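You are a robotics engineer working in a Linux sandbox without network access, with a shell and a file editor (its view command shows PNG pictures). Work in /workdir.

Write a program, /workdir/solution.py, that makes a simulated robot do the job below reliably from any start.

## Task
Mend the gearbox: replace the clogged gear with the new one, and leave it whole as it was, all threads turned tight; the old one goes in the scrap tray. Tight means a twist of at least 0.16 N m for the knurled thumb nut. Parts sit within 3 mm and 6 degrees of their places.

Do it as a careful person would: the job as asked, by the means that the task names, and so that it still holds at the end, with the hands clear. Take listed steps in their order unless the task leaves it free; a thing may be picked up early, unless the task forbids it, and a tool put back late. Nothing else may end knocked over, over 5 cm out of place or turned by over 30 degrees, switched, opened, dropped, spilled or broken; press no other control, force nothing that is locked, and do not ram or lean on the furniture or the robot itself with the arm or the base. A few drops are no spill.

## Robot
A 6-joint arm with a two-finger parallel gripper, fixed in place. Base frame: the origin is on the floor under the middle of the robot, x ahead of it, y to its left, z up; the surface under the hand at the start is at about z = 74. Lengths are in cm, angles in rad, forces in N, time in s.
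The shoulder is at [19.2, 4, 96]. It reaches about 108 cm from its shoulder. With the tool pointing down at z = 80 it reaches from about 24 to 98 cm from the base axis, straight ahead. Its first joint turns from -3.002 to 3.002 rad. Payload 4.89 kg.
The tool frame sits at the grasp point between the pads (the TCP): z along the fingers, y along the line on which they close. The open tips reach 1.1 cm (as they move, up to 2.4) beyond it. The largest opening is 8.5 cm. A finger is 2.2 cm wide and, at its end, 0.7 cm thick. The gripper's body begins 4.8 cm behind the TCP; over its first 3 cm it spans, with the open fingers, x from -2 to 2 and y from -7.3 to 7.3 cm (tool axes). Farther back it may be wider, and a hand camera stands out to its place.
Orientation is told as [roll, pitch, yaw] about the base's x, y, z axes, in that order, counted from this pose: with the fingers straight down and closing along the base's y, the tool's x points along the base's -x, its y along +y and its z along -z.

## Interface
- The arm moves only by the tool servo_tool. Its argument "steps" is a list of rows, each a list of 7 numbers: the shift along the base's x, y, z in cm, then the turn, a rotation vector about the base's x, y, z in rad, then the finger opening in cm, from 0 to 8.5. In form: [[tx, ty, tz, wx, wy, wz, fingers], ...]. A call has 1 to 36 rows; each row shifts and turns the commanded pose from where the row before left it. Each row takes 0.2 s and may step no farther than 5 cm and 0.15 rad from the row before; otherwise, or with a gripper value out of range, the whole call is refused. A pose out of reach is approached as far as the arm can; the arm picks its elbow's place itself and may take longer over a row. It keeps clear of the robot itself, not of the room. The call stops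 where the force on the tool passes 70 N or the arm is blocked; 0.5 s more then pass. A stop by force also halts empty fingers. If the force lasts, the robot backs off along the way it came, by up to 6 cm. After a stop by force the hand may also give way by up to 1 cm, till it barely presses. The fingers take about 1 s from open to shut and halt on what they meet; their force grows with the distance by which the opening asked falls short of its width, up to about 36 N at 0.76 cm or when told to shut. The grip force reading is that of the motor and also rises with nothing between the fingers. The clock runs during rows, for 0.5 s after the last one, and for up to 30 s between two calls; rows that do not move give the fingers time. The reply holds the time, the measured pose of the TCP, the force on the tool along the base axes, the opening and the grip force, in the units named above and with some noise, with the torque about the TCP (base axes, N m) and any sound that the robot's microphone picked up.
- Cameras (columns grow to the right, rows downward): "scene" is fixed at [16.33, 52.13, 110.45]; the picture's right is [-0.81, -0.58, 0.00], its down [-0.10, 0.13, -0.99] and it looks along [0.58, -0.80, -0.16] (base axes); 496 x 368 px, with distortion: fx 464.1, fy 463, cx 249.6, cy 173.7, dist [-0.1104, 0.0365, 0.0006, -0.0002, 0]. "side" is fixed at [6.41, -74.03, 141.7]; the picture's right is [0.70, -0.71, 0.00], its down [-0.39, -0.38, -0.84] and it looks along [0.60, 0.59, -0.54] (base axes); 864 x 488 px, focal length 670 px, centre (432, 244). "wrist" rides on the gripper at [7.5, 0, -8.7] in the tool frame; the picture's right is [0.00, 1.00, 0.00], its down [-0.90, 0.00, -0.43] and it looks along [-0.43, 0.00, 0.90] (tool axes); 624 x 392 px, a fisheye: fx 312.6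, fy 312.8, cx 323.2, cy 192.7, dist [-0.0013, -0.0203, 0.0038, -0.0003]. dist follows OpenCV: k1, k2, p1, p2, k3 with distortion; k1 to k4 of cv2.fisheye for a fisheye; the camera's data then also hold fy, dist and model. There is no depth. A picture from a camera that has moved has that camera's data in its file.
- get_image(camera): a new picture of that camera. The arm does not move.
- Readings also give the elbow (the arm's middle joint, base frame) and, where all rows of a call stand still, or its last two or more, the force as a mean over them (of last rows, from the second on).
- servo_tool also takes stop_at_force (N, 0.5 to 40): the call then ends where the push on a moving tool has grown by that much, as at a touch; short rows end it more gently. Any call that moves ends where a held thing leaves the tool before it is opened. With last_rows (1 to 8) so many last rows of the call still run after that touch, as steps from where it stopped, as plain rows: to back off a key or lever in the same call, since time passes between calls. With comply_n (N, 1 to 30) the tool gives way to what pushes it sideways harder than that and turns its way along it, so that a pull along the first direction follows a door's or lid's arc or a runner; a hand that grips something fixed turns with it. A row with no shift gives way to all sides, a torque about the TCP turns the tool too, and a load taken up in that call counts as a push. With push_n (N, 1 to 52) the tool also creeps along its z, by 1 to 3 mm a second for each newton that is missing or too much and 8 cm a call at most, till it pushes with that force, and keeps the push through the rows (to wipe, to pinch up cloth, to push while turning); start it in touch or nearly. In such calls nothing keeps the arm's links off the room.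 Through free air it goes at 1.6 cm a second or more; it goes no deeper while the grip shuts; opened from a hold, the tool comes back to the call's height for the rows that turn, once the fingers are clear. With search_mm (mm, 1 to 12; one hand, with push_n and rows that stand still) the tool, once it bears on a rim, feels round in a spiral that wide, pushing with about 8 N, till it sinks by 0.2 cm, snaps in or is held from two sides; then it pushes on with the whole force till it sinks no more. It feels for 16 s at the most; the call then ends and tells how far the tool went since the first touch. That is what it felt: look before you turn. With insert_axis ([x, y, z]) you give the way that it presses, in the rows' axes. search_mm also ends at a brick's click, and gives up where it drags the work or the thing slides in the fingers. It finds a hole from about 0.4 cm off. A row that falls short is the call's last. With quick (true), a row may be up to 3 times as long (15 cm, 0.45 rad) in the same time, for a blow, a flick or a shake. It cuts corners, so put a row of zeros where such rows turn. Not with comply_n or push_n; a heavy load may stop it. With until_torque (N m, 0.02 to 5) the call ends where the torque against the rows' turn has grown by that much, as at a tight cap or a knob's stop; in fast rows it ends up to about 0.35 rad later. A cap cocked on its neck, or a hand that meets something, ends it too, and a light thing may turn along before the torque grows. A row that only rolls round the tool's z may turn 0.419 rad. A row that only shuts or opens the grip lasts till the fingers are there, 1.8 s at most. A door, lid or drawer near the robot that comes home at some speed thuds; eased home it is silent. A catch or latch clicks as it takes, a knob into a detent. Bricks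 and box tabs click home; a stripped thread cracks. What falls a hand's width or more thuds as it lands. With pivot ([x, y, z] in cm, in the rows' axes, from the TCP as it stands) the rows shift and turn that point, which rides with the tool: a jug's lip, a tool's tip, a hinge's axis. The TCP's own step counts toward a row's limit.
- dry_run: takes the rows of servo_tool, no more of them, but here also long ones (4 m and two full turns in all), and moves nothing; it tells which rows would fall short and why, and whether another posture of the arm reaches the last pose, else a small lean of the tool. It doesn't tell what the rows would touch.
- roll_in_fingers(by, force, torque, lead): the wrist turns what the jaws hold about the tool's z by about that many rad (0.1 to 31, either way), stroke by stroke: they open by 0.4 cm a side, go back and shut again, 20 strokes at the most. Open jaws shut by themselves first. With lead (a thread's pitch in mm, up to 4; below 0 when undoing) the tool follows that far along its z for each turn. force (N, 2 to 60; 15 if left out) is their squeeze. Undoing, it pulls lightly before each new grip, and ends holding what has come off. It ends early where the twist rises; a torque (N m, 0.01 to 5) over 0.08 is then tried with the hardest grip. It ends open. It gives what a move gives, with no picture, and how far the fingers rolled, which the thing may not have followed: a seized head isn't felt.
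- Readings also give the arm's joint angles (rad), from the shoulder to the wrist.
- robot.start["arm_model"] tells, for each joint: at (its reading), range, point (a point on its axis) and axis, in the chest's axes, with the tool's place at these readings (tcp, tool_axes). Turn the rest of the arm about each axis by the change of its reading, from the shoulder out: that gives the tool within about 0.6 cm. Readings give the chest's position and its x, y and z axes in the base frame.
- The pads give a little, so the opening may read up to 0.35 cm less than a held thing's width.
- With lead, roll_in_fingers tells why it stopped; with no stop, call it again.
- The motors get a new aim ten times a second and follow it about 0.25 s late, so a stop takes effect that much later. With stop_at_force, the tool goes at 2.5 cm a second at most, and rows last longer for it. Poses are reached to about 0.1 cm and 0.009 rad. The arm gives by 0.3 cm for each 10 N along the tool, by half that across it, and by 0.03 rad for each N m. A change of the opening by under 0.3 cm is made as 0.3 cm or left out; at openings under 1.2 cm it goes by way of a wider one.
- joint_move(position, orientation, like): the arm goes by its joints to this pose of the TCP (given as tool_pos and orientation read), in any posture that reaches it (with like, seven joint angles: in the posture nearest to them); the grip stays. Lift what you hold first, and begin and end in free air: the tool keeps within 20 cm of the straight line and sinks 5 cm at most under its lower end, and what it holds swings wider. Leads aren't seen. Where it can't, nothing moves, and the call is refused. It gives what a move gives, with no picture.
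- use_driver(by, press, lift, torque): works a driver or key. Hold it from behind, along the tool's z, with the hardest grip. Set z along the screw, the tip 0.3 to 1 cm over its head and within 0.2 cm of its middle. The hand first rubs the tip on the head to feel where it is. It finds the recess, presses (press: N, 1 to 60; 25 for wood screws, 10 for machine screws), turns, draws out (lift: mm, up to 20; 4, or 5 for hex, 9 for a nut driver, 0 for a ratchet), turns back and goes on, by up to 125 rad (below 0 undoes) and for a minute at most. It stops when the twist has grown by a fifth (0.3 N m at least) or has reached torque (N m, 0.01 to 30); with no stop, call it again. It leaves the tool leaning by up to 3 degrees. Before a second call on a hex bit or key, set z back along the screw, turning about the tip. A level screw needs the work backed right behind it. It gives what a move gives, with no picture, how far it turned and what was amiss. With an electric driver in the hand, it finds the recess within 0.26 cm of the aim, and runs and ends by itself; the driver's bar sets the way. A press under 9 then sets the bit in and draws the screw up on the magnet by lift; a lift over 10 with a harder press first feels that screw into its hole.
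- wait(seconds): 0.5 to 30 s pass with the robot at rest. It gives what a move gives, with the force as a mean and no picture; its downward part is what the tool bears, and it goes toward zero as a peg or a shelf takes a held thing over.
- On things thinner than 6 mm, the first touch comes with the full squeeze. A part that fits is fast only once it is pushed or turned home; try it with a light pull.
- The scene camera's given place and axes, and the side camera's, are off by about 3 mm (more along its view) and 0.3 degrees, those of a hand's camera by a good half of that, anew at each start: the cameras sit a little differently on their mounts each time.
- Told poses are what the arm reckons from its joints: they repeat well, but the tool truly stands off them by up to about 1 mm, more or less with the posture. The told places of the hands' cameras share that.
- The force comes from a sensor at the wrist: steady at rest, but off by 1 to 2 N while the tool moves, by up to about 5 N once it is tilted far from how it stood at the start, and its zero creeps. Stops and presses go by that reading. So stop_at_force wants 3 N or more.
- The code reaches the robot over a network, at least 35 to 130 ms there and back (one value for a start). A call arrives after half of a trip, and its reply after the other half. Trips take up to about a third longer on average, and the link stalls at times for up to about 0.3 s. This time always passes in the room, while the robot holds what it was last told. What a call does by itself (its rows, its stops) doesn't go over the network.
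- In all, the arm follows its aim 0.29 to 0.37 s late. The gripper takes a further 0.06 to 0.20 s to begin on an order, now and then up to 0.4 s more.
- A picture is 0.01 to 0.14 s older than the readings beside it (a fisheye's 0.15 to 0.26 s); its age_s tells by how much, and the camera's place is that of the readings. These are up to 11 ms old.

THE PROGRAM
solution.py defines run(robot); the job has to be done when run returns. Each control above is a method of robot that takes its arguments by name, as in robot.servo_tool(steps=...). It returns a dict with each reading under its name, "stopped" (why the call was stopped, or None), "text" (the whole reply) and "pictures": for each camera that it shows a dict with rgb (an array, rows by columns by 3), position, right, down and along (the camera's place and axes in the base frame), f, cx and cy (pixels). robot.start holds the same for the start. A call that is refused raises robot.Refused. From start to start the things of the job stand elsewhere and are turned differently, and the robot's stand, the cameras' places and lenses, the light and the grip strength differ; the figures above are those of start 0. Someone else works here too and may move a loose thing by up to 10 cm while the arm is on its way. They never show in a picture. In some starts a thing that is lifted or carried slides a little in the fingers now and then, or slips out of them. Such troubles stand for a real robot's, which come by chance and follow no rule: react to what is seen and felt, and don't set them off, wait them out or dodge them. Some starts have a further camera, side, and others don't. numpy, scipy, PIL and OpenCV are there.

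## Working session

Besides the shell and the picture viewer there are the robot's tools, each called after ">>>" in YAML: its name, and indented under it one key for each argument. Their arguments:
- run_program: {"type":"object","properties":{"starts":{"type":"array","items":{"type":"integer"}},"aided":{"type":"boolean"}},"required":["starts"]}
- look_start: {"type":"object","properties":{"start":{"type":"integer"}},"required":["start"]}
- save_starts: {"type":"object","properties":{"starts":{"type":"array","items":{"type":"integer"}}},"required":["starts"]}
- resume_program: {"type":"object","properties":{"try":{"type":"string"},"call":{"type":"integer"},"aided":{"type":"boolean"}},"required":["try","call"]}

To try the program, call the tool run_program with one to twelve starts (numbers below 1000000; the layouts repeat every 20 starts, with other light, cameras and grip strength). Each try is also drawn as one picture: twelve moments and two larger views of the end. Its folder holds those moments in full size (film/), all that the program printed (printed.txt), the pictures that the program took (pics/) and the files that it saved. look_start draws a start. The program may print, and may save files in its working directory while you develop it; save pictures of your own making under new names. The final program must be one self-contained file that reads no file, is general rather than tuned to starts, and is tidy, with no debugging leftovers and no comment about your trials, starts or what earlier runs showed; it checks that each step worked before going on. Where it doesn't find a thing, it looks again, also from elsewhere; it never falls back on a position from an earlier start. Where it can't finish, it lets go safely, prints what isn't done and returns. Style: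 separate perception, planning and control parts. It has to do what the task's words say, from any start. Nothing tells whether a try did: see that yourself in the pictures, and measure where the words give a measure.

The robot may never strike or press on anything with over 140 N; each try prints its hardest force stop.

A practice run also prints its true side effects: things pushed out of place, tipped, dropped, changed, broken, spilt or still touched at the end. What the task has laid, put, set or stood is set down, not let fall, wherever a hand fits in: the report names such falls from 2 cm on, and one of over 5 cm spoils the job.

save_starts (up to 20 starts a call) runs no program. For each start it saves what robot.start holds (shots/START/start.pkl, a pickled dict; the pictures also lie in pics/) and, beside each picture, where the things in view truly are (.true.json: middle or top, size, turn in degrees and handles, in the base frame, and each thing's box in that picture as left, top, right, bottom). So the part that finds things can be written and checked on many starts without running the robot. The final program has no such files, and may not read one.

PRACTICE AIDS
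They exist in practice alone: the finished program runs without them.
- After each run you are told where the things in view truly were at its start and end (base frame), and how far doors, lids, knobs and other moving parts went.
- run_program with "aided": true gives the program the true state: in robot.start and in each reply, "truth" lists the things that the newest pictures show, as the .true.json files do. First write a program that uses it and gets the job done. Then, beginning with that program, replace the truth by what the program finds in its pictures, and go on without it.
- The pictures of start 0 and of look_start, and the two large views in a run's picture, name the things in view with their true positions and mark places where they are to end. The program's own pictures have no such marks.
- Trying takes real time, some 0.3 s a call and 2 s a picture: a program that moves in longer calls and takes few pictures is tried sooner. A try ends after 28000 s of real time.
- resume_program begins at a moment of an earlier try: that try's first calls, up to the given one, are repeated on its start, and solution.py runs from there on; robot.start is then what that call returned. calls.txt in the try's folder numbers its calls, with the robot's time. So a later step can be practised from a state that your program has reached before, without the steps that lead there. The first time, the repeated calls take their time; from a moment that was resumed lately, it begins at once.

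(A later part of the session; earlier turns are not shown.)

View /tmp/a.png

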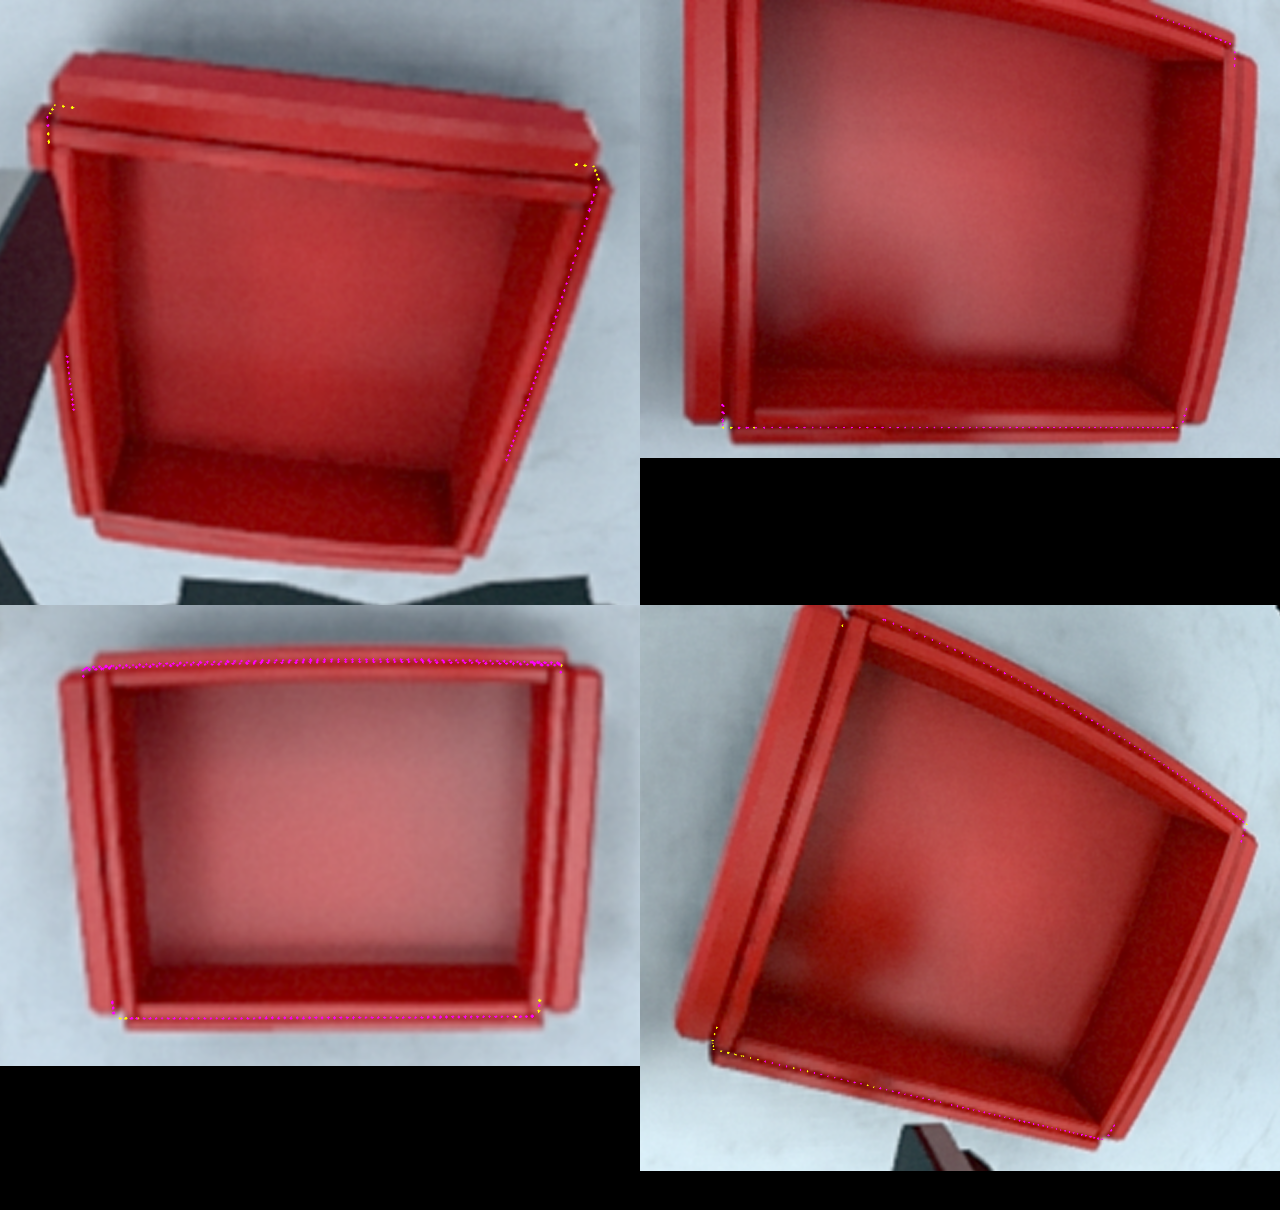

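```bash
cd /workdir && ls && wc -l src/*.py && cat src/a_models.py
```

```text
P.pkl
body.py
build.sh
cam.py
crop1.py
dev.py
ed.py
fitmodel.py
lg.py
lib.py
mont.py
o1.py
o2.py
o3.py
o4.py
o5.py
o6.py
o7.py
pics
resume.py
runs
shim.py
shots
solution.py
src
start0
t1.py
t10.py
t11.py
t2.py
t3.py
t4.py
t5.py
t6.py
t7.py
t8.py
t8_old.py
t9.py
tab.py
tw.py
v
  376 src/a_models.py
  469 src/b_view.py
  329 src/c_plan.py
  141 src/d_arm.py
  557 src/e_job.py
 1872 total
"""Mends the extruder gearbox: strips it, swaps the clogged gear and builds it up again.

Lengths are in cm, angles in rad, forces in N. A pose is a 4 x 4 matrix in the base frame.
"""
from collections import namedtuple
from functools import cached_property, lru_cache
from itertools import product

import cv2
import numpy as np
from scipy import ndimage
from scipy.spatial import ConvexHull
from scipy.spatial.transform import Rotation


# ======================================================================================
# Geometry and the shapes of the things
# ======================================================================================

def pose_of(position=(0, 0, 0), turn=(0, 0, 0)):
    """The pose with this position and this rotation vector."""
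    pose = np.eye(4)
    pose[:3, :3] = Rotation.from_rotvec(np.array(turn, float)).as_matrix()
    pose[:3, 3] = position
    return pose


def level_pose(x, y, z, yaw=0.0):
    return pose_of((x, y, z), (0, 0, yaw))


def shifted(pose, shift):
    return pose_of(shift) @ pose


def raised(pose, height):
    return shifted(pose, (0, 0, height))


def turned(pose, turn, pivot=None):
    """The pose turned by a rotation vector about a pivot, or else about its own origin."""
    pivot = pose[:3, 3] if pivot is None else pivot
    return pose_of(pivot, turn) @ shifted(pose, -pivot)


def inverse(pose):
    return np.linalg.inv(pose)


def transform(pose, points):
    return np.asarray(points, float) @ pose[:3, :3].T + pose[:3, 3]


def turn_between(start, end):
    return Rotation.from_matrix(end[:3, :3] @ start[:3, :3].T).as_rotvec()


def yaw_of(pose):
    return np.arctan2(pose[1, 0], pose[0, 0])


def tilt_of(pose):
    return np.arccos(np.clip(pose[2, 2], -1, 1))


def wrap(angle, period=2 * np.pi):
    return (angle + period / 2) % period - period / 2


def length(vector):
    return float(np.linalg.norm(vector))


def unit(vector):
    return np.asarray(vector) / length(vector)


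UP = np.array([0.0, 0.0, 1.0])
FINGERS_DOWN = pose_of(turn=(0, np.pi, 0))
QUARTER, HALF = np.pi / 2, np.pi
NOMINAL_TABLE, OPEN = 74.0, 8.5
SLACK = 1.1  # by how much the fingers stand wider than a part on their way to it
TRAVEL_HEIGHT = 17.5  # of the TCP over the table: whatever the hand carries clears the gearbox

TABLE, HAND, BORE, GREEN, ORANGE, BLACK, BRASS, RED, CLOGGED, WHITE, SILVER, STEEL = range(12)
END_FACE = 100  # added to the paint where the flat end of a cylinder is lit unlike its side

Solid = namedtuple("Solid", "round x y half_x half_y bottom top paint sharp")


def box(x, y, half_x, half_y, bottom, top, paint, sharp=True):
    return Solid(False, x, y, half_x, half_y, bottom, top, paint, sharp)


def cylinder(x, y, radius, bottom, top, paint, sharp=True):
    return Solid(True, x, y, radius, radius, bottom, top, paint, sharp)


def circle_points(x, y, z, radius, spacing):
    angle = np.linspace(0, 2 * np.pi, max(20, int(2 * np.pi * radius / spacing)), endpoint=False)
    cos, sin, zero = np.cos(angle), np.sin(angle), np.zeros_like(angle)
    return np.c_[x + radius * cos, y + radius * sin, z + zero, -sin, cos, zero]


def line_points(start, end, spacing):
    start, span = np.array(start, float), np.subtract(end, start)
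    count = max(1, int(length(span) / spacing))
    share = (np.arange(count)[:, None] + 1) / (count + 1)
    return np.c_[start + share * span, np.tile(span / length(span), (count, 1))]


def circle_crossing(origin, rays, x, y, radius):
    """Where each ray enters and leaves each endless upright cylinder."""
    dx, dy = origin[0] - x, origin[1] - y
    square = rays[:, :1] ** 2 + rays[:, 1:2] ** 2
    middle = -(rays[:, :1] * dx + rays[:, 1:2] * dy) / square
    gap = middle ** 2 - (dx ** 2 + dy ** 2 - radius ** 2) / square
    half = np.where(gap > 0, np.sqrt(np.abs(gap)), -1e6)
    return middle - half, middle + half


class Shape:
    """A union of boxes and upright cylinders, with upright bores (x, y, radius) through it."""

    EDGE_SPACING = 0.16

    def __init__(self, solids, bores=()):
        self.solids, self.bores = solids, np.array(bores, float).reshape(-1, 3)
        self.low = np.array([(s.x - s.half_x, s.y - s.half_y, s.bottom) for s in solids])
        self.high = np.array([(s.x + s.half_x, s.y + s.half_y, s.top) for s in solids])
        self.round = np.array([s.round for s in solids])
        self.paints = np.array([s.paint for s in solids])
        self.sharp = np.array([s.sharp for s in solids])
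        self.centre = (self.low.min(0) + self.high.max(0)) / 2
        self.size = self.high.max(0) - self.low.min(0)
        self.faceted = self.round & np.isin(self.paints, (BRASS, WHITE, SILVER))

    def distances(self, points):
        """The signed distance of each point from each solid."""
        offset = np.abs(points[:, None] - (self.low + self.high) / 2)
        half = (self.high - self.low) / 2
        beyond = offset - half
        radial = np.hypot(offset[..., 0], offset[..., 1]) - half[:, 0]
        beyond[:, self.round, :2] = np.stack([radial, np.full_like(radial, -1e3)], -1)[:, self.round]
        return np.linalg.norm(np.maximum(beyond, 0), axis=2) + np.minimum(beyond.max(2), 0)

    def edges_of(self, s):
        """Points and tangents along the edges of one solid."""
        step = self.EDGE_SPACING
        if s.round:
            return np.vstack([circle_points(s.x, s.y, z, s.half_x, step) for z in (s.bottom, s.top)])
        corners = [(s.x + i * s.half_x, s.y + j * s.half_y)
                   for i, j in ((-1, -1), (1, -1), (1, 1), (-1, 1))]
        lines = [(*corner, z, 0, 0, 1) for corner in corners for z in (s.bottom, s.top)]
        for first, second in zip(corners, corners[1:] + corners[:1]):
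            lines += [line_points((*first, z), (*second, z), step) for z in (s.bottom, s.top)]
            lines.append(line_points((*first, s.bottom), (*first, s.top), step))
        return np.vstack(lines)

    def exposed(self, edges, index):
        """Those edge points of a solid that no other solid covers."""
        others = np.delete(self.distances(edges[:, :3]), index, axis=1)
        return edges[(others > -0.01).all(1)]

    @cached_property
    def skeleton(self):
        """Points along the edges of all solids."""
        return np.vstack([self.edges_of(s) for s in self.solids])[:, :3]

    @cached_property
    def hull(self):
        """The outermost points, which are enough to tell how low the shape reaches in any pose."""
        return self.skeleton[ConvexHull(self.skeleton).vertices]

    @cached_property
    def edges(self):
        """Points and tangents along all sharp edges."""
        found = [self.exposed(self.edges_of(s), i) for i, s in enumerate(self.solids) if s.sharp]
        for x, y, radius in self.bores:
            pierced = [s for s in self.solids if abs(x - s.x) < s.half_x and abs(y - s.y) < s.half_y]
            for z in (min(s.bottom for s in pierced), max(s.top for s in pierced)):
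                found.append(circle_points(x, y, z, radius, self.EDGE_SPACING / 3))
        return np.vstack(found)

    def outlines(self, eye):
        """The sharp edges together with the flanks of the cylinders as seen from the eye."""
        found = [self.edges]
        for s in self.solids:
            distance = np.hypot(eye[0] - s.x, eye[1] - s.y)
            if s.round and s.sharp and distance > 1.2 * s.half_x:
                for side in (-1, 1):
                    angle = np.arctan2(eye[1] - s.y, eye[0] - s.x) + side * np.arccos(s.half_x / distance)
                    foot = (s.x + s.half_x * np.cos(angle), s.y + s.half_x * np.sin(angle))
                    found.append(line_points((*foot, s.bottom), (*foot, s.top), self.EDGE_SPACING))
        return np.vstack(found)

    def cast(self, origin, rays):
        """The depth, the paint and the solid that each ray meets first; a miss is infinitely deep."""
        rays = np.where(np.abs(rays) < 1e-9, 1e-9, rays)
        first, second = (self.low - origin) / rays[:, None], (self.high - origin) / rays[:, None]
        near, far = np.minimum(first, second), np.maximum(first, second)
        if self.round.any():
            middle = (self.low + self.high)[self.round] / 2
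            radius = (self.high - self.low)[self.round, 0] / 2
            near[:, self.round, 0], far[:, self.round, 0] = circle_crossing(
                origin, rays, middle[:, 0], middle[:, 1], radius)
        paint = self.paints + END_FACE * (self.faceted & (near.argmax(2) == 2))
        near, far = near.max(2), far.min(2)
        for bore in self.bores:
            enter, leave = circle_crossing(origin, rays, *bore)
            inside = (near > enter) & (near < leave)
            near = np.where(inside, leave, near)
            paint = np.where(inside & (paint != BLACK), BORE, paint)
        depth = np.where((near < far) & (near > 0), near, np.inf)
        nearest = np.arange(len(rays)), depth.argmin(1)
        return depth[nearest], paint[nearest], nearest[1]


Body = namedtuple("Body", "shape pose")


def joined(bodies):
    """One shape from bodies that are only shifted against each other; bores are left out."""
    solids = []
    for shape, pose in bodies:
        x, y, z = pose[:3, 3]
        solids += [s._replace(x=s.x + x, y=s.y + y, bottom=s.bottom + z, top=s.top + z)
                   for s in shape.solids]
    return Shape(solids)


def middle_of(body):
    return transform(body.pose, body.shape.centre)


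def bottom_of(body):
    return transform(body.pose, body.shape.hull)[:, 2].min()


def resting(body, spot):
    """The body's pose, shifted so that its middle is over the spot and it rests on that level."""
    middle = middle_of(body)
    return shifted(body.pose, (spot[0] - middle[0], spot[1] - middle[1], spot[2] - bottom_of(body)))


# Heights on the gearbox count from the table; x runs through both studs, y towards the pinion.
STUDS = (-4.2, 4.2)
PLATE_TOP, PINION_TOP, SHAFT_TOP, STUD_TOP, GEARBOX_TOP = 5.8, 8.3, 9.2, 10.85, 12.5

FRAME = Shape(
    [box(0, 1.0, 6.12, 5.93, 0, 1.05, STEEL),
     box(0, 1.05, 4.2, 3.6, 1.05, 5.05, STEEL, sharp=False),
     box(0, 1.1, 5.32, 4.42, 5.05, PLATE_TOP, GREEN),
     cylinder(0, 3.15, 0.9, 7.2, PINION_TOP, BRASS, sharp=False),
     cylinder(0, 3.15, 0.25, PLATE_TOP, 7.2, STEEL, sharp=False),
     cylinder(0, 0, 0.25, PLATE_TOP, SHAFT_TOP, STEEL, sharp=False)]
    + [cylinder(x, 0, 0.245, PLATE_TOP, 10.65, STEEL) for x in STUDS])

NEW_GEAR = Shape([cylinder(0, 0, 0.885, 0, 1.4, BRASS)], [(0, 0, 0.27)])

OLD_GEAR = Shape([cylinder(0, 0, 0.885, 0, 1.4, CLOGGED)], [(0, 0, 0.27)])

GUIDE = Shape(
    [box(x, 0, 1.745, 1.38, 0, 1.73, ORANGE) for x in (-2.915, 2.915)]
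    + [cylinder(x, 0, 0.785, 0, 1.73, ORANGE) for x in STUDS]
    + [cylinder(0, 0, 1.39, 1.47, 1.73, ORANGE), box(0, -1.71, 1.14, 1.16, 1.47, 1.73, ORANGE),
       box(-4.95, -0.95, 0.3, 0.2, 0.5, 0.9, WHITE, sharp=False)],
    [(x, 0, 0.29) for x in STUDS] + [(0, 0, 0.33)])

WHEEL = Shape(
    [cylinder(0, 0, 2.5, 0, 0.75, WHITE, sharp=False), cylinder(0, 0, 0.9, 0.75, 1.75, WHITE)],
    [(0, 0, 0.275)])

COVER = Shape(
    [box(0, 0, 3.57, 2.67, 1.86, 2.12, GREEN), box(0, 0, 1.2, 2.7, 1.2, 2.1, GREEN, sharp=False)]
    + [box(x, 0, 0.46, 1.36, 0, 2.12, GREEN) for x in STUDS]
    + [cylinder(x, 0, 0.785, 0, 2.12, GREEN) for x in STUDS],
    [(x, 0, 0.29) for x in STUDS])

FAN = Shape(
    [box(0, 0, 1.99, 1.99, 0.25, 1.35, BLACK), box(0, 0, 3.7, 1.09, 0, 0.25, BLACK)]
    + [cylinder(x, 0, 1.09, 0, 0.25, BLACK) for x in STUDS],
    [(x, 0, 0.27) for x in STUDS])

NUT = Shape([cylinder(0, 0, 1.18, 1.38, 2.47, SILVER), cylinder(0, 0, 0.6, 0, 1.38, SILVER)],
            [(0, 0, 0.255)])

TRAY_FLOOR = 0.4
TRAY = Shape(
    [box(0, 0, 4.1, 5.1, 0, TRAY_FLOOR, RED)]
    + [box(x, 0, 0.2, 5.1, 0, 3, RED) for x in (-3.9, 3.9)]
    + [box(0, y, 4.1, 0.2, 0, 3, RED) for y in (-4.9, 4.9)]
    + [box(x, 0, 0.3, 5.5, 2.6, 3, RED) for x in (-4.2, 4.2)]
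    + [box(0, y, 4.5, 0.3, 2.6, 3, RED) for y in (-5.2, 5.2)]
    + [box(0, y, 4.1, 0.5, 2.2, 2.6, RED, sharp=False) for y in (-5.9, 5.9)])


# How a part is held: the middle between the pads in the part's frame, the width there, and the
# axis of the part along which the fingers close (None for any way across a round part).
Hold = namedtuple("Hold", "point width axis")

# holds: the first is the usual one, with the TCP `height` over the part's foot. symmetry: how
# often the part repeats in one turn. seat_yaw: the hand's yaw against the gearbox at the seat.
# entry: the top of what the part slides onto. leans: the turns about x in which it can rest.
# landings: the tilts at which it may be let go on its way to standing upright.
Kind = namedtuple("Kind", "shape paint holds height symmetry seat_yaw entry leans landings")

ROUND, TIPPING_FLAT = 64, (0, 0.5, 0.8, 1.05)
NEW_GEAR_KIND = Kind(NEW_GEAR, BRASS, [Hold((0, 0, 0.7), 1.78, None), Hold((0, 0, 0.7), 1.4, 2)],
                     2.65, ROUND, 1.05, SHAFT_TOP, (0, QUARTER), (0, 0.4))
OLD_GEAR_KIND = NEW_GEAR_KIND._replace(shape=OLD_GEAR, paint=CLOGGED)
GUIDE_KIND = Kind(GUIDE, ORANGE, [Hold((x, 0, 0.87), width, axis)
                                  for width, axis in ((2.8, 1), (1.73, 2)) for x in (2.4, -2.4)],
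                  3.0, 1, 0, STUD_TOP, (0, HALF, -QUARTER, QUARTER), TIPPING_FLAT)
WHEEL_KIND = Kind(WHEEL, WHITE, [Hold((0, 0, 1.3), 1.8, None), Hold((0, 0, 0.38), 5.05, None)],
                  3.2, 32, 0, SHAFT_TOP, (0, HALF, 2.6), (*TIPPING_FLAT, 1.23))
COVER_KIND = Kind(COVER, GREEN, [Hold((0, 0, 1.65), 5.4, 1)]
                  + [Hold((x, 0, 1.06), width, axis) for width, axis in ((2.72, 1), (2.12, 2)) for x in STUDS],
                  3.4, 2, 0, STUD_TOP, (0, HALF, QUARTER), TIPPING_FLAT)
FAN_KIND = Kind(FAN, BLACK, [Hold((0, 0, 0.75), 4.0, 1), Hold((0, 0, 0.68), 1.35, 2)]
                + [Hold((x, 0, 0.12), 2.18, 1) for x in (-3.7, 3.7)],
                2.5, 2, 0, STUD_TOP, (0, HALF, QUARTER), TIPPING_FLAT)
NUT_KIND = Kind(NUT, SILVER, [Hold((0, 0, 1.92), 2.35, None), Hold((0, 0, 0.55), 1.2, None),
                              Hold((0, 0, 1.23), 2.47, 2)],
                3.75, ROUND, 0, STUD_TOP, (0, HALF, QUARTER, 1.17), (0, QUARTER))
TRAY_KIND = Kind(TRAY, RED, [], None, 2, None, None, (0,), ())

# From the bottom up: each part's name, kind and seat on the gearbox.
STACK = [("clogged gear", OLD_GEAR_KIND, (0, 0, PLATE_TOP)),
         ("filament guide", GUIDE_KIND, (0, 0, PLATE_TOP)),
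         ("large gear", WHEEL_KIND, (0, 0, 7.55)),
         ("gear cover", COVER_KIND, (0, 0, 7.55)),
         ("fan bracket", FAN_KIND, (0, 0, 9.7)),
         ("first thumb nut", NUT_KIND, (STUDS[1], 0, 10.0)),
         ("second thumb nut", NUT_KIND, (STUDS[0], 0, 10.0))]


def attitudes(leans, symmetry):
    """Rotations, some 15 degrees apart, that cover the ways in which a thing can rest."""
    found = []
    for lean in leans:
        span = 2 * np.pi / (symmetry if np.isclose(lean % HALF, 0) else 1)
        found += [level_pose(0, 0, 0, yaw) @ pose_of(turn=(lean, 0, 0)) for yaw in np.arange(0, span, 0.262)]
    return found


def any_attitudes(symmetry):
    """Rotations that are spread over all that there are."""
    turns = Rotation.random(max(900 // symmetry, 160), random_state=0).as_rotvec()
    return [pose_of(turn=turn) for turn in turns]


def tip_reach(opening):
    """How far the fingertips reach beyond the TCP at this opening."""
    return float(np.interp(opening, [0, 2.4, 4, 5.5, 7, 8.5], [2.41, 2.39, 2.24, 1.99, 1.6, 1.07]))


@lru_cache(maxsize=None)
def hand_shape(opening):
    """The fingers, their links and the gripper's body in the tool frame."""
    tip, half = tip_reach(opening), opening / 2
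    solids = [box(0, 0, 2.2, 7.3, -7.8, -4.6, HAND)]
    for side in (-1, 1):
        inner = min(half, 0.6 * half + 0.8) - 0.1
        solids += [box(0, side * (half + 0.36), 1.16, 0.42, tip - 3.9, tip + 0.05, HAND),
                   box(0, side * (half + 1.1), 1.1, 0.45, tip - 3.9, tip - 0.75, HAND)]
        for outer, back, front in ((3.8 + 0.82 * half, tip - 5.2, tip - 3.5), (5 + 0.54 * half, -5, tip - 5.2)):
            solids.append(box(0, side * (inner + outer) / 2, 2.0, (outer - inner) / 2, back, front, HAND))
    return Shape(solids)


WRIST = Shape([cylinder(0, 0, 4.6, -depth - 3, -depth, HAND) for depth in np.arange(7.8, 30, 3)]
              + [box(7.5, 0, 2.0, 2.4, -12.5, -7.6, HAND), box(-5, 0, 1.2, 2.2, -14, -9, HAND)])
JOINT = Shape([cylinder(0, 0, 6, -6, 6, HAND)])
SHOULDER, ARM_OFFSET = np.array([6.0, 0.0, 96.0]), 13.4  # the arm works in a plane beside this point
WRIST_DEPTH, WRIST_LINK = 24.2, 10.0  # from the TCP to the last joint, and from there to the one before
```

```bash
cd /workdir && cat src/b_view.py
```

```text
# ======================================================================================
# Perception
# ======================================================================================

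class Mount:
    """What is learnt about the hand camera: a shift and a turn off its told place, and by how
    many pixels bright areas spread into dark ones."""

    SPREAD = np.array([0.15, 0.15, 0.3, 0.004, 0.004, 0.004, 0.3])

    def __init__(self):
        self.error = np.zeros(7)


class View:
    """One picture of the hand camera, with its geometry and the hand that stands in it."""

    def __init__(self, picture, mount, hand, carried=()):
        self.mount, self.hand, self.carried = mount, hand, carried
        self.told = np.eye(4)
        self.told[:3] = np.array([picture[k] for k in ("right", "down", "along", "position")]).T
        self.told[:3, :3] = Rotation.from_matrix(self.told[:3, :3]).as_matrix()
        self.rgb = cv2.GaussianBlur(np.asarray(picture["rgb"], np.float32), (0, 0), 0.6)
        self.focal = np.array([picture["f"], picture["fy"]])
        self.middle = np.array([picture["cx"], picture["cy"]]) - 0.5
        self.angles = np.linspace(0, 1.4, 1500)
        lens = np.polyval([*picture["dist"][::-1], 1], self.angles ** 2)
        self.radii = np.maximum.accumulate(self.angles * lens)

    @property
    def pose(self):
        return self.told @ pose_of(self.mount.error[:3], self.mount.error[3:6])

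    @property
    def eye(self):
        return self.pose[:3, 3]

    def project(self, points):
        local = transform(inverse(self.pose), points)
        across = np.hypot(local[..., 0], local[..., 1]) + 1e-9
        radius = np.interp(np.arctan2(across, local[..., 2]), self.angles, self.radii, right=1e3)
        return self.middle + self.focal * local[..., :2] * (radius / across)[..., None]

    def rays(self, pixels):
        flat = (np.asarray(pixels, float) - self.middle) / self.focal
        radius = np.hypot(flat[..., 0], flat[..., 1])[..., None] + 1e-9
        angle = np.interp(radius, self.radii, self.angles)
        return np.concatenate([flat * np.sin(angle) / radius, np.cos(angle)], -1) @ self.pose[:3, :3].T

    def on_level(self, pixels, height):
        """The points at this height that the pixels show."""
        rays = self.rays(pixels)
        return self.eye + rays * ((height - self.eye[2]) / np.minimum(rays[..., 2:], -1e-3))

    def shows(self, pixels, margin=6):
        """Whether the pixels lie well inside the picture and its lens circle."""
        inside = ((pixels >= margin) & (pixels < np.array(self.rgb.shape[1::-1]) - margin)).all(-1)
        return inside & (np.linalg.norm((pixels - self.middle) / self.focal, axis=-1) < 0.96)

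    def cast(self, pixels, bodies):
        """The depth, the paint and the index of the body that each pixel should show."""
        rays, eye = self.rays(pixels), self.eye
        depth, paint = np.full(len(rays), np.inf), np.full(len(rays), TABLE)
        owner = np.full(len(rays), -1)
        for index, body in enumerate([*bodies, self.hand, *self.carried]):
            centre, size = middle_of(body) - eye, length(body.shape.size)
            close = np.flatnonzero(centre @ centre - (rays @ centre) ** 2 < size ** 2 / 4)
            if len(close):
                hit, colour, _ = body.shape.cast(transform(inverse(body.pose), eye),
                                                 rays[close] @ body.pose[:3, :3])
                nearer = hit < depth[close]
                close = close[nearer]
                depth[close], paint[close], owner[close] = hit[nearer], colour[nearer], index
        return depth, paint, owner

    def pixels_round(self, points, margin=0, count=600):
        """An even grid of about so many pixels over the box in which the points appear."""
        corners = np.clip(self.project(points), 0, self.rgb.shape[1::-1])
        low, high = corners.min(0) - margin, corners.max(0) + margin
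        step = max(1, int(np.sqrt(np.prod(high - low) / count)))
        grid = np.mgrid[int(low[0]):int(high[0]):step, int(low[1]):int(high[1]):step].reshape(2, -1).T
        return grid[self.shows(grid)]

    def explained(self, bodies):
        """The pixels whose colour is accounted for by the table, the hand or a body at or next to them."""
        height, width = self.rgb.shape[:2]
        grid = np.moveaxis(np.mgrid[1:height:3, 1:width:3], 0, -1)[..., ::-1]
        depth, shown, _ = np.reshape(self.cast(grid.reshape(-1, 2), bodies), (3, *grid.shape[:2]))

        def near(region, cells):
            return cv2.resize(cv2.dilate(region.astype(np.uint8), disc(cells)), (width, height)) > 0

        found = np.zeros((height, width), bool)
        for paint in np.unique(shown):
            found |= near(shown == paint, 3) & self.masks.get(paint % END_FACE, True)
        # A thing as pale as the table or as red as the tray's floor still has an outline.
        tray_depth = np.where(shown == RED, -depth * self.rays(grid)[..., 2], 0)
        plain = (shown == TABLE) | (tray_depth > max(tray_depth.max() - TRAY_FLOOR - 0.05, 0))
        outlines = (np.linalg.norm(self.edges, axis=2) > 0.99) & ~near(~plain, 5)
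        return found & (cv2.morphologyEx(outlines.astype(np.uint8), cv2.MORPH_CLOSE, disc(21)) == 0)

    @cached_property
    def edges(self):
        """The picture's edges as thin lines; see edge_field."""
        field = edge_field(self.rgb)
        thin = cv2.Canny(self.rgb.astype(np.uint8), 14, 20, L2gradient=True) > 0
        return field * (thin / np.hypot(np.linalg.norm(field, axis=2), 3))[..., None].astype(np.float32)

    @cached_property
    def masks(self):
        """For each paint the pixels that could show it, judged against the table's colour."""
        brightness = self.rgb.mean(2)
        table = np.median(self.rgb[brightness > 0.6 * np.percentile(brightness, 90)], axis=0)
        relative = (self.rgb + 4) / (table + 4)
        hue, saturation, value = np.moveaxis(cv2.cvtColor(relative, cv2.COLOR_RGB2HSV), 2, 0)
        hue = wrap(hue, 360)
        warmth = np.log(relative[..., 0] / relative[..., 2])
        bare = (saturation < 0.25) & (warmth < 0.09) & (relative[..., 1] < 1.09 * relative[..., 2])
        surround = cv2.medianBlur(np.where(bare & (value > 0.7), 150 * value, 150).clip(0, 255).astype(np.uint8), 61)
        bare &= 150 * value < 1.12 * surround  # polished metal may mirror the lamps
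        strong = (saturation > 0.45) & (value > 0.15)
        grey = ~(bare & (value > 0.4)) & (saturation < 0.4)
        return {TABLE: bare & (value > 0.4),
                GREEN: (saturation > 0.2) & (value > 0.16) & (hue > 100) & (hue < 175),
                ORANGE: strong & (hue > 12) & (hue < 31),
                BRASS: (saturation > 0.3) & (value > 0.15) & (hue > 26) & (hue < 62),
                RED: strong & (np.abs(hue) < 13),
                CLOGGED: (saturation > 0.3) & (hue > -13) & (hue < 65) & ((hue < 13) | (value < 0.36)),
                BLACK: (value < 0.22) | (grey & (value < 0.65)),
                WHITE: grey & (value > 0.3),
                SILVER: saturation < 0.4}


def disc(diameter):
    steps = np.arange(diameter) - diameter // 2
    return (np.hypot(steps, steps[:, None]) < diameter / 2).astype(np.uint8)


def edge_field(image):
    """For each pixel a vector as long as the slope, at twice its angle: so either side may be bright."""
    across, down = (cv2.Sobel(image, -1, *order, scale=1 / 8) for order in ((1, 0), (0, 1)))
    xx, yy, xy = (across ** 2).sum(2), (down ** 2).sum(2), (across * down).sum(2)
    return np.dstack([xx - yy, 2 * xy]) / np.sqrt(xx + yy + 1e-6)[..., None]


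def sample(image, pixels):
    """The image's values at pixel positions, which have any shape that ends in 2."""
    flat = pixels.reshape(-1, 2).astype(np.float32)
    padded = np.pad(flat, ((0, 1000 - len(flat) % 1000), (0, 0))).reshape(-1, 1000, 2)
    values = cv2.remap(image, padded, None, cv2.INTER_LINEAR, borderMode=cv2.BORDER_REPLICATE)
    return values.reshape(-1, image.shape[2])[:len(flat)].reshape(*pixels.shape[:-1], image.shape[2])


Contour = namedtuple("Contour", "points pixels normals")


def visible_contour(view, body, others):
    """The points of a body's edges at which two different paints should meet in the view."""
    edges = body.shape.outlines(transform(inverse(body.pose), view.eye))
    world = transform(body.pose, edges[:, :3])
    pixels = view.project(world)
    along = view.project(world + 0.01 * edges[:, 3:] @ body.pose[:3, :3].T) - pixels
    normals = along[:, ::-1] * (1, -1) / (np.linalg.norm(along, axis=1, keepdims=True) + 1e-12)
    keep = np.flatnonzero(view.shows(pixels))
    probes = pixels[keep] + np.array([0, -0.7, 0.7, -2.5, 2.5])[:, None, None] * normals[keep]
    depth, paint, _ = view.cast(probes.reshape(-1, 2), [body, *others])
    depth, paint = depth.reshape(5, -1), paint.reshape(5, -1)
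    unhidden = depth[0] > np.linalg.norm(world[keep] - view.eye, axis=1) - 0.03
    clean = (paint[1] != paint[2]) & (paint[1] == paint[3]) & (paint[2] == paint[4])
    keep = keep[unhidden & clean & (paint != HAND).all(0)]
    return Contour(edges[keep, :3], pixels[keep], normals[keep])


def nearest_edges(view, contour, reach):
    """For each contour point the picture's edge across it: its offset, weight and bright side."""
    steps = np.arange(-reach - 1, reach + 1.01, 0.5)
    line = contour.pixels[:, None] + steps[:, None] * contour.normals[:, None]
    sideways = contour.normals[:, None, ::-1] * (1, -1)
    profile = sum(sample(view.rgb, line + side * sideways) for side in (-1, 0, 1)) / 3
    change = profile[:, 2:] - profile[:, :-2]
    slope = np.linalg.norm(change, axis=2) / np.sqrt(3)
    before, here, after = slope[:, :-2], slope[:, 1:-1], slope[:, 2:]
    appeal = np.sqrt(here) * ((here >= before) & (here > after)) * np.exp(-(steps[2:-2] / reach) ** 2)
    best = np.arange(len(appeal)), appeal.argmax(1)
    bend = np.minimum(before[best] - 2 * here[best] + after[best], -1e-6)
    offset = steps[2:-2][best[1]] + 0.25 * np.clip((before[best] - after[best]) / bend, -2, 2)
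    weight = np.clip((here[best] - 2.5) / 8, 0, 1) * (appeal[best] > 0)
    return offset, weight, np.sign(change[:, 1:-1][best].sum(1))


# How far a thing may be shifted along and turned about x, y and z from where it is expected.
ON_TABLE = (1.0, 1.0, 0.002, 0.002, 0.002, 0.3)
ON_STUDS = (0.05, 0.05, 0.3, 0.01, 0.01, 0.01)
IN_FINGERS = (0.3, 0.03, 0.3, 0.003, 0.05, 0.01)
ANYHOW = (0.5, 0.5, 0.5, 0.15, 0.15, 0.15)


def fit_pose(views, body, others, spread=ON_TABLE, axes=np.eye(3), reaches=(6, 4, 2, 2), learn=False):
    """Lays a body's contour on the edges in the views and returns its pose.

    spread tells how far the body may be shifted along and turned about the axes. With learn,
    the camera's mount is fitted too."""
    mount, pivot = views[0].mount, middle_of(body)
    prior = np.concatenate([spread, Mount.SPREAD]) if learn else np.array(spread)
    state = np.concatenate([np.zeros(6), mount.error]) if learn else np.zeros(6)

    def apply(values):
        if learn:
            mount.error = values[6:]
        return shifted(turned(body.pose, axes @ values[3:6], pivot), axes @ values[:3])

    def misfit(values):
        pose = apply(values)
        return np.concatenate(
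            [((view.project(transform(pose, contour.points)) - contour.pixels) * contour.normals).sum(1)
             - offset - bright * mount.error[6]
             for view, contour, (offset, _, bright) in zip(views, contours, edges)])

    for reach in reaches:
        contours = [visible_contour(view, Body(body.shape, apply(state)), others) for view in views]
        edges = [nearest_edges(view, contour, reach) for view, contour in zip(views, contours)]
        # Neighbouring points share their errors, so a whole view counts as few measurements.
        trust = np.concatenate([weight * 150 / (len(weight) + 30) for _, weight, _ in edges])
        residual = misfit(state)
        slopes = np.array([misfit(state + nudge) - residual for nudge in 1e-4 * np.eye(len(state))]) / 1e-4
        step = np.zeros(len(state))
        for scale in reach * np.array([1, 0.7, 0.5, 0.35, 0.3, 0.3]):
            weighted = slopes * trust / (1 + ((residual + step @ slopes) / scale) ** 2)
            step = -np.linalg.solve(weighted @ slopes.T + np.diag(prior ** -2.0),
                                    weighted @ residual + state / prior ** 2)
        state = state + step
    return apply(state)


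def edge_support(views, body, others):
    """The share of the body's contour that the pictures confirm."""
    offset, weight, _ = np.hstack([nearest_edges(view, visible_contour(view, body, others), 2.5)
                                   for view in views])
    return float(np.sum((np.abs(offset) < 1.3) & (weight > 0.15)) / (len(offset) + 4))


def colour_support(views, body, others):
    """The share of the body's coloured area that has its colour in the pictures."""
    agreeing = []
    for view in views:
        pixels = view.pixels_round(transform(body.pose, body.shape.hull))
        _, paint, owner = view.cast(pixels, [body, *others])
        agreeing += [view.masks[colour][y, x]
                     for (x, y), colour in zip(pixels[owner == 0], paint[owner == 0] % END_FACE)
                     if colour in view.masks]
    return float(np.sum(agreeing) / (len(agreeing) + 4))


Sighting = namedtuple("Sighting", "pose edges colour")


def sighting(views, body, others, **options):
    """The body's pose as fitted to the views, with the evidence for it."""
    body = Body(body.shape, fit_pose(views, body, others, **options))
    return Sighting(body.pose, edge_support(views, body, others), colour_support(views, body, others))


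def convincing(seen):
    return seen is not None and seen.edges > 0.55 and seen.colour > 0.3


def merit(seen):
    return seen.edges + 0.3 * seen.colour


def polished(views, shape, seen, others, spread=ON_TABLE):
    """Fits a sighting anew from a few pixels off to each side for as long as that improves it."""
    step = 6 * length(seen.pose[:3, 3] - views[0].eye) / views[0].focal[0]
    while 0.3 < seen.edges < 0.85:
        rival = max((sighting(views, Body(shape, shifted(seen.pose, (x, y, 0))), others, spread=spread)
                     for x, y in ((step, 0), (-step, 0), (0, step), (0, -step))), key=merit)
        if merit(rival) < merit(seen) + 0.03:
            break
        seen = rival
    return seen


def patches(mask, thinnest, gap):
    """The pixels of each patch in a mask; thin streaks are left out, and gaps are bridged."""
    mask = cv2.morphologyEx(mask.astype(np.uint8), cv2.MORPH_OPEN, disc(max(3, int(thinnest) | 1)))
    labels = ndimage.label(ndimage.maximum_filter(mask, int(gap) | 1))[0] * mask
    found = [np.argwhere(labels[window] == label)[:, ::-1] + (window[1].start, window[0].start)
             for label, window in enumerate(ndimage.find_objects(labels), 1)]
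    return [pixels for pixels in found if len(pixels) > 12]


def resting_points(view, pixel, height, others, level):
    """Where along a pixel's ray a thing of this middle height may rest: on a body, and on the table."""
    line = np.linspace(view.eye, view.on_level(pixel, level + height), 150)
    gaps = np.min([np.full(len(line), np.inf)]
                  + [other.shape.distances(transform(inverse(other.pose), line)).min(1) for other in others], axis=0)
    return [*line[gaps < height][:1], *line[-1:][[gaps.min() > -0.2]]]


def suspects(view, shape, paint, others, level):
    """The points at which the view shows an unexplained patch of the paint that suits the shape."""
    mask = view.masks[paint] & ~view.explained(others)
    mask[mask] = view.shows(np.argwhere(mask)[:, ::-1])
    size = length(shape.size)
    span = size * view.focal[0] / (view.eye[2] - level)
    found = []
    for pixels in patches(mask, 0, 0.25 * span) + patches(mask, 0.12 * span, 0):
        for point in resting_points(view, pixels.mean(0), shape.centre[2], others, level):
            extent = length(np.ptp(view.on_level(pixels, point[2]), axis=0))
            if 0.3 * size < extent < 2 * size and all(length(point - other) > 0.4 * size for other in found):
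                found.append(point)
    return found


class Matcher:
    """Slides pictures of a shape over the edges and the paint that the views show round a point."""

    SPAN, REACH = 17, 14  # in cells, to each side: the shape's picture, and how far it slides

    def __init__(self, views, shape, paint, others, point):
        self.shape, self.paint, self.point = shape, paint, point
        self.cell = length(shape.size) / 30
        steps = self.cell * np.arange(-self.REACH, self.REACH + 1)
        self.shifts = np.array(list(product(steps, steps, steps if len(views) > 1 else [0])))
        self.windows = [self.window(view, others) for view in views]

    def window(self, view, others):
        """A view's evidence on a grid of cells, the rays for the shape's picture and each shift's cell."""
        centre, reach = view.project(self.point), self.REACH
        stride = self.cell * view.focal[0] / length(self.point - view.eye)
        steps = stride * np.arange(-self.SPAN - reach, self.SPAN + reach + 1)
        pixels = centre + np.dstack(np.meshgrid(steps, steps))
        colour = np.where(view.masks[self.paint], 0.25 * ~view.explained(others), -0.15)
        evidence = cv2.GaussianBlur(np.dstack([2 * stride * view.edges, colour]).astype(np.float32), (0, 0), 0.8 * stride)
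        evidence = sample(evidence, pixels) * view.shows(pixels)[..., None]
        inner = pixels[reach:-reach, reach:-reach].reshape(-1, 2)
        cells = np.round((view.project(self.point + self.shifts) - centre) / stride).astype(int)
        return view.eye, view.rays(inner), view.cast(inner, others)[0], evidence, np.clip(cells + reach, 0, 2 * reach)

    def match(self, attitude):
        """The best score of the shape in this attitude, and its pose then."""
        pose = shifted(attitude, self.point - transform(attitude, self.shape.centre))
        side, scores = 2 * self.SPAN + 1, 0
        for eye, rays, hidden_from, evidence, cells in self.windows:
            depth, paint, solid = self.shape.cast(transform(inverse(pose), eye), rays @ pose[:3, :3])
            sharp = self.shape.sharp[solid] & (paint != BORE)
            layers = np.c_[paint % END_FACE == self.paint, paint == BORE, sharp, sharp & (paint >= END_FACE)]
            layers = (layers & (depth < hidden_from)[:, None]).reshape(side, side, -1).astype(np.float32)
            outline = edge_field(layers[..., 1:].copy())
            fits = cv2.matchTemplate(evidence, np.dstack([outline, layers[..., 0]]), cv2.TM_CCORR)
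            scores = scores + fits[cells[:, 1], cells[:, 0]] - 0.15 * np.linalg.norm(outline, axis=2).sum()
        return scores.max(), shifted(pose, self.shifts[scores.argmax()])

    def swung(self, match):
        """The best match that small turns lead to from this one."""
        for angle in (0.2, 0.2, 0.1):
            for turn in angle * np.vstack([np.eye(3), -np.eye(3)]):
                match = max(match, self.match(turned(match[1], turn)), key=score_of)
        return match


def score_of(match):
    return match[0]


def best_of(matches, count):
    return sorted(matches, key=score_of)[-count:]


def seen_on_table(view, shape, paint, attitudes, level, others, point):
    """The best sighting of a shape that stands upright on the table near the point, or None."""
    matcher = Matcher([view], shape, paint, others, np.array([*point[:2], level + shape.centre[2]]))
    seen = [sighting([view], Body(shape, pose), others) for _, pose in best_of(map(matcher.match, attitudes), 5)]
    seen = [polished([view], shape, candidate, others) for candidate in sorted(seen, key=merit)[-2:]]
    return max(filter(convincing, seen), key=merit, default=None)


def settled(kind, pose, level):
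    """The pose in which the part rests on the level, if it is close to this one; or else None."""
    shape, axis = kind.shape, pose[:3, 2]
    lean = min(np.abs(kind.leans), key=lambda lean: abs(lean - tilt_of(pose)))
    rest = turned(pose, (lean - tilt_of(pose)) * unit(np.cross(UP, axis) + 1e-9))
    rest = resting(Body(shape, rest), (*transform(pose, shape.centre)[:2], level))
    close = abs(lean - tilt_of(pose)) < 0.25 and abs(bottom_of(Body(shape, pose)) - level) < 0.5
    return rest if close else None


def supported(body, others, level):
    """Whether a body neither floats nor sinks into the table or into the others."""
    points = transform(body.pose, np.vstack([body.shape.skeleton[::3], (body.shape.low + body.shape.high) / 2]))
    gaps = [other.shape.distances(transform(inverse(other.pose), points)).min() for other in others]
    return -0.35 < min([bottom_of(body) - level, *gaps]) < 0.6


def seen_anyhow(views, kind, level, others, point):
    """The best sighting of a part that lies near the point in any way and on anything, or None."""
    shape = kind.shape
    for _ in range(2):
        matcher = Matcher(views, shape, kind.paint, others, point)
        matches = [matcher.match(attitude)
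                   for attitude in attitudes(kind.leans, kind.symmetry) + any_attitudes(kind.symmetry)]
        top_score, pose = max(matches, key=score_of)
        point = transform(pose, shape.centre)
        if length(point - matcher.point) < 1.2:
            break

    def worth(seen):
        return seen.edges + 0.5 * matcher.match(seen.pose)[0] / max(top_score, 1)

    seen = []
    for quarters in range(3 if HALF in kind.leans else 2):  # a small gear is the same upside down
        alike = [match for match in matches if round(tilt_of(match[1]) / QUARTER) == quarters]
        seen += [sighting(views, Body(shape, matcher.swung(match)[1]), others, spread=ANYHOW)
                 for match in best_of(alike, 4)]
    seen = [polished(views, shape, candidate, others, ANYHOW) for candidate in sorted(seen, key=worth)[-3:]]
    rests = [settled(kind, candidate.pose, level) for candidate in seen]
    rests = [sighting(views, Body(shape, pose), others) for pose in rests if pose is not None]
    ranked = [(worth(candidate) + bonus, candidate) for group, bonus in ((seen, 0), (rests, 0.1))
              for candidate in filter(convincing, group) if supported(Body(shape, candidate.pose), others, level)]
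    return max(ranked, key=score_of, default=(0, None))[1]


class TableMap:
    """Where bare table was last seen, and where it was ever seen."""

    CELL, STEEPEST, TALLEST = 0.5, 1.8, 28

    def __init__(self):
        self.cells = np.moveaxis(np.mgrid[10:110:self.CELL, -85:70:self.CELL], 0, -1)
        self.bare = np.zeros(self.cells.shape[:2], bool)
        self.ever_bare = self.bare.copy()
        self.skyline = np.full(self.bare.shape, self.TALLEST)

    def update(self, view, level, bodies):
        points = np.dstack([self.cells, np.full(self.bare.shape, level)])
        pixels = view.project(points)
        seen = view.shows(pixels) & (np.linalg.norm(points - view.eye, axis=2) < 2 * (view.eye[2] - level))
        hidden = np.zeros_like(seen)
        hidden[seen] = np.isfinite(view.cast(pixels[seen], bodies)[0])
        seen &= ~ndimage.binary_dilation(hidden, iterations=3)
        seen[seen] = sample(view.rgb, pixels[seen])[:, 1] < 250
        columns, rows = np.round(pixels[seen]).astype(int).T
        self.bare[seen] = view.masks[TABLE][rows, columns]
        self.ever_bare |= self.bare
        self.skyline = self.bound_heights()

    def bound_heights(self):
        """How high things may stand: nothing on the open table, and ever more the farther from it."""
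        labels, _ = ndimage.label(ndimage.binary_opening(self.ever_bare, np.ones((3, 3))))
        table = labels == np.bincount(labels.ravel(), minlength=2)[1:].argmax() + 1
        holes, _ = ndimage.label(~table)
        table |= (np.bincount(holes.ravel()) * self.CELL ** 2 < 400)[holes]
        return np.minimum(ndimage.distance_transform_edt(~table) * self.CELL * self.STEEPEST, self.TALLEST)

    def room(self):
        """The distance of each cell from the nearest one that isn't known to be bare."""
        specks_removed = ndimage.binary_opening(~self.bare, np.ones((2, 2)))
        return ndimage.distance_transform_edt(np.pad(~specks_removed, 1))[1:-1, 1:-1] * self.CELL

    def under(self, points):
        """The indices of the cells under the points."""
        index = np.round((np.asarray(points)[..., :2] - self.cells[0, 0]) / self.CELL).astype(int)
        return tuple(np.clip(index, 0, np.array(self.bare.shape) - 1).T)

    def covered_share(self, points):
        """The share of the points that lie over something other than bare table."""
        return 1 - self.bare[self.under(points)].mean()
```

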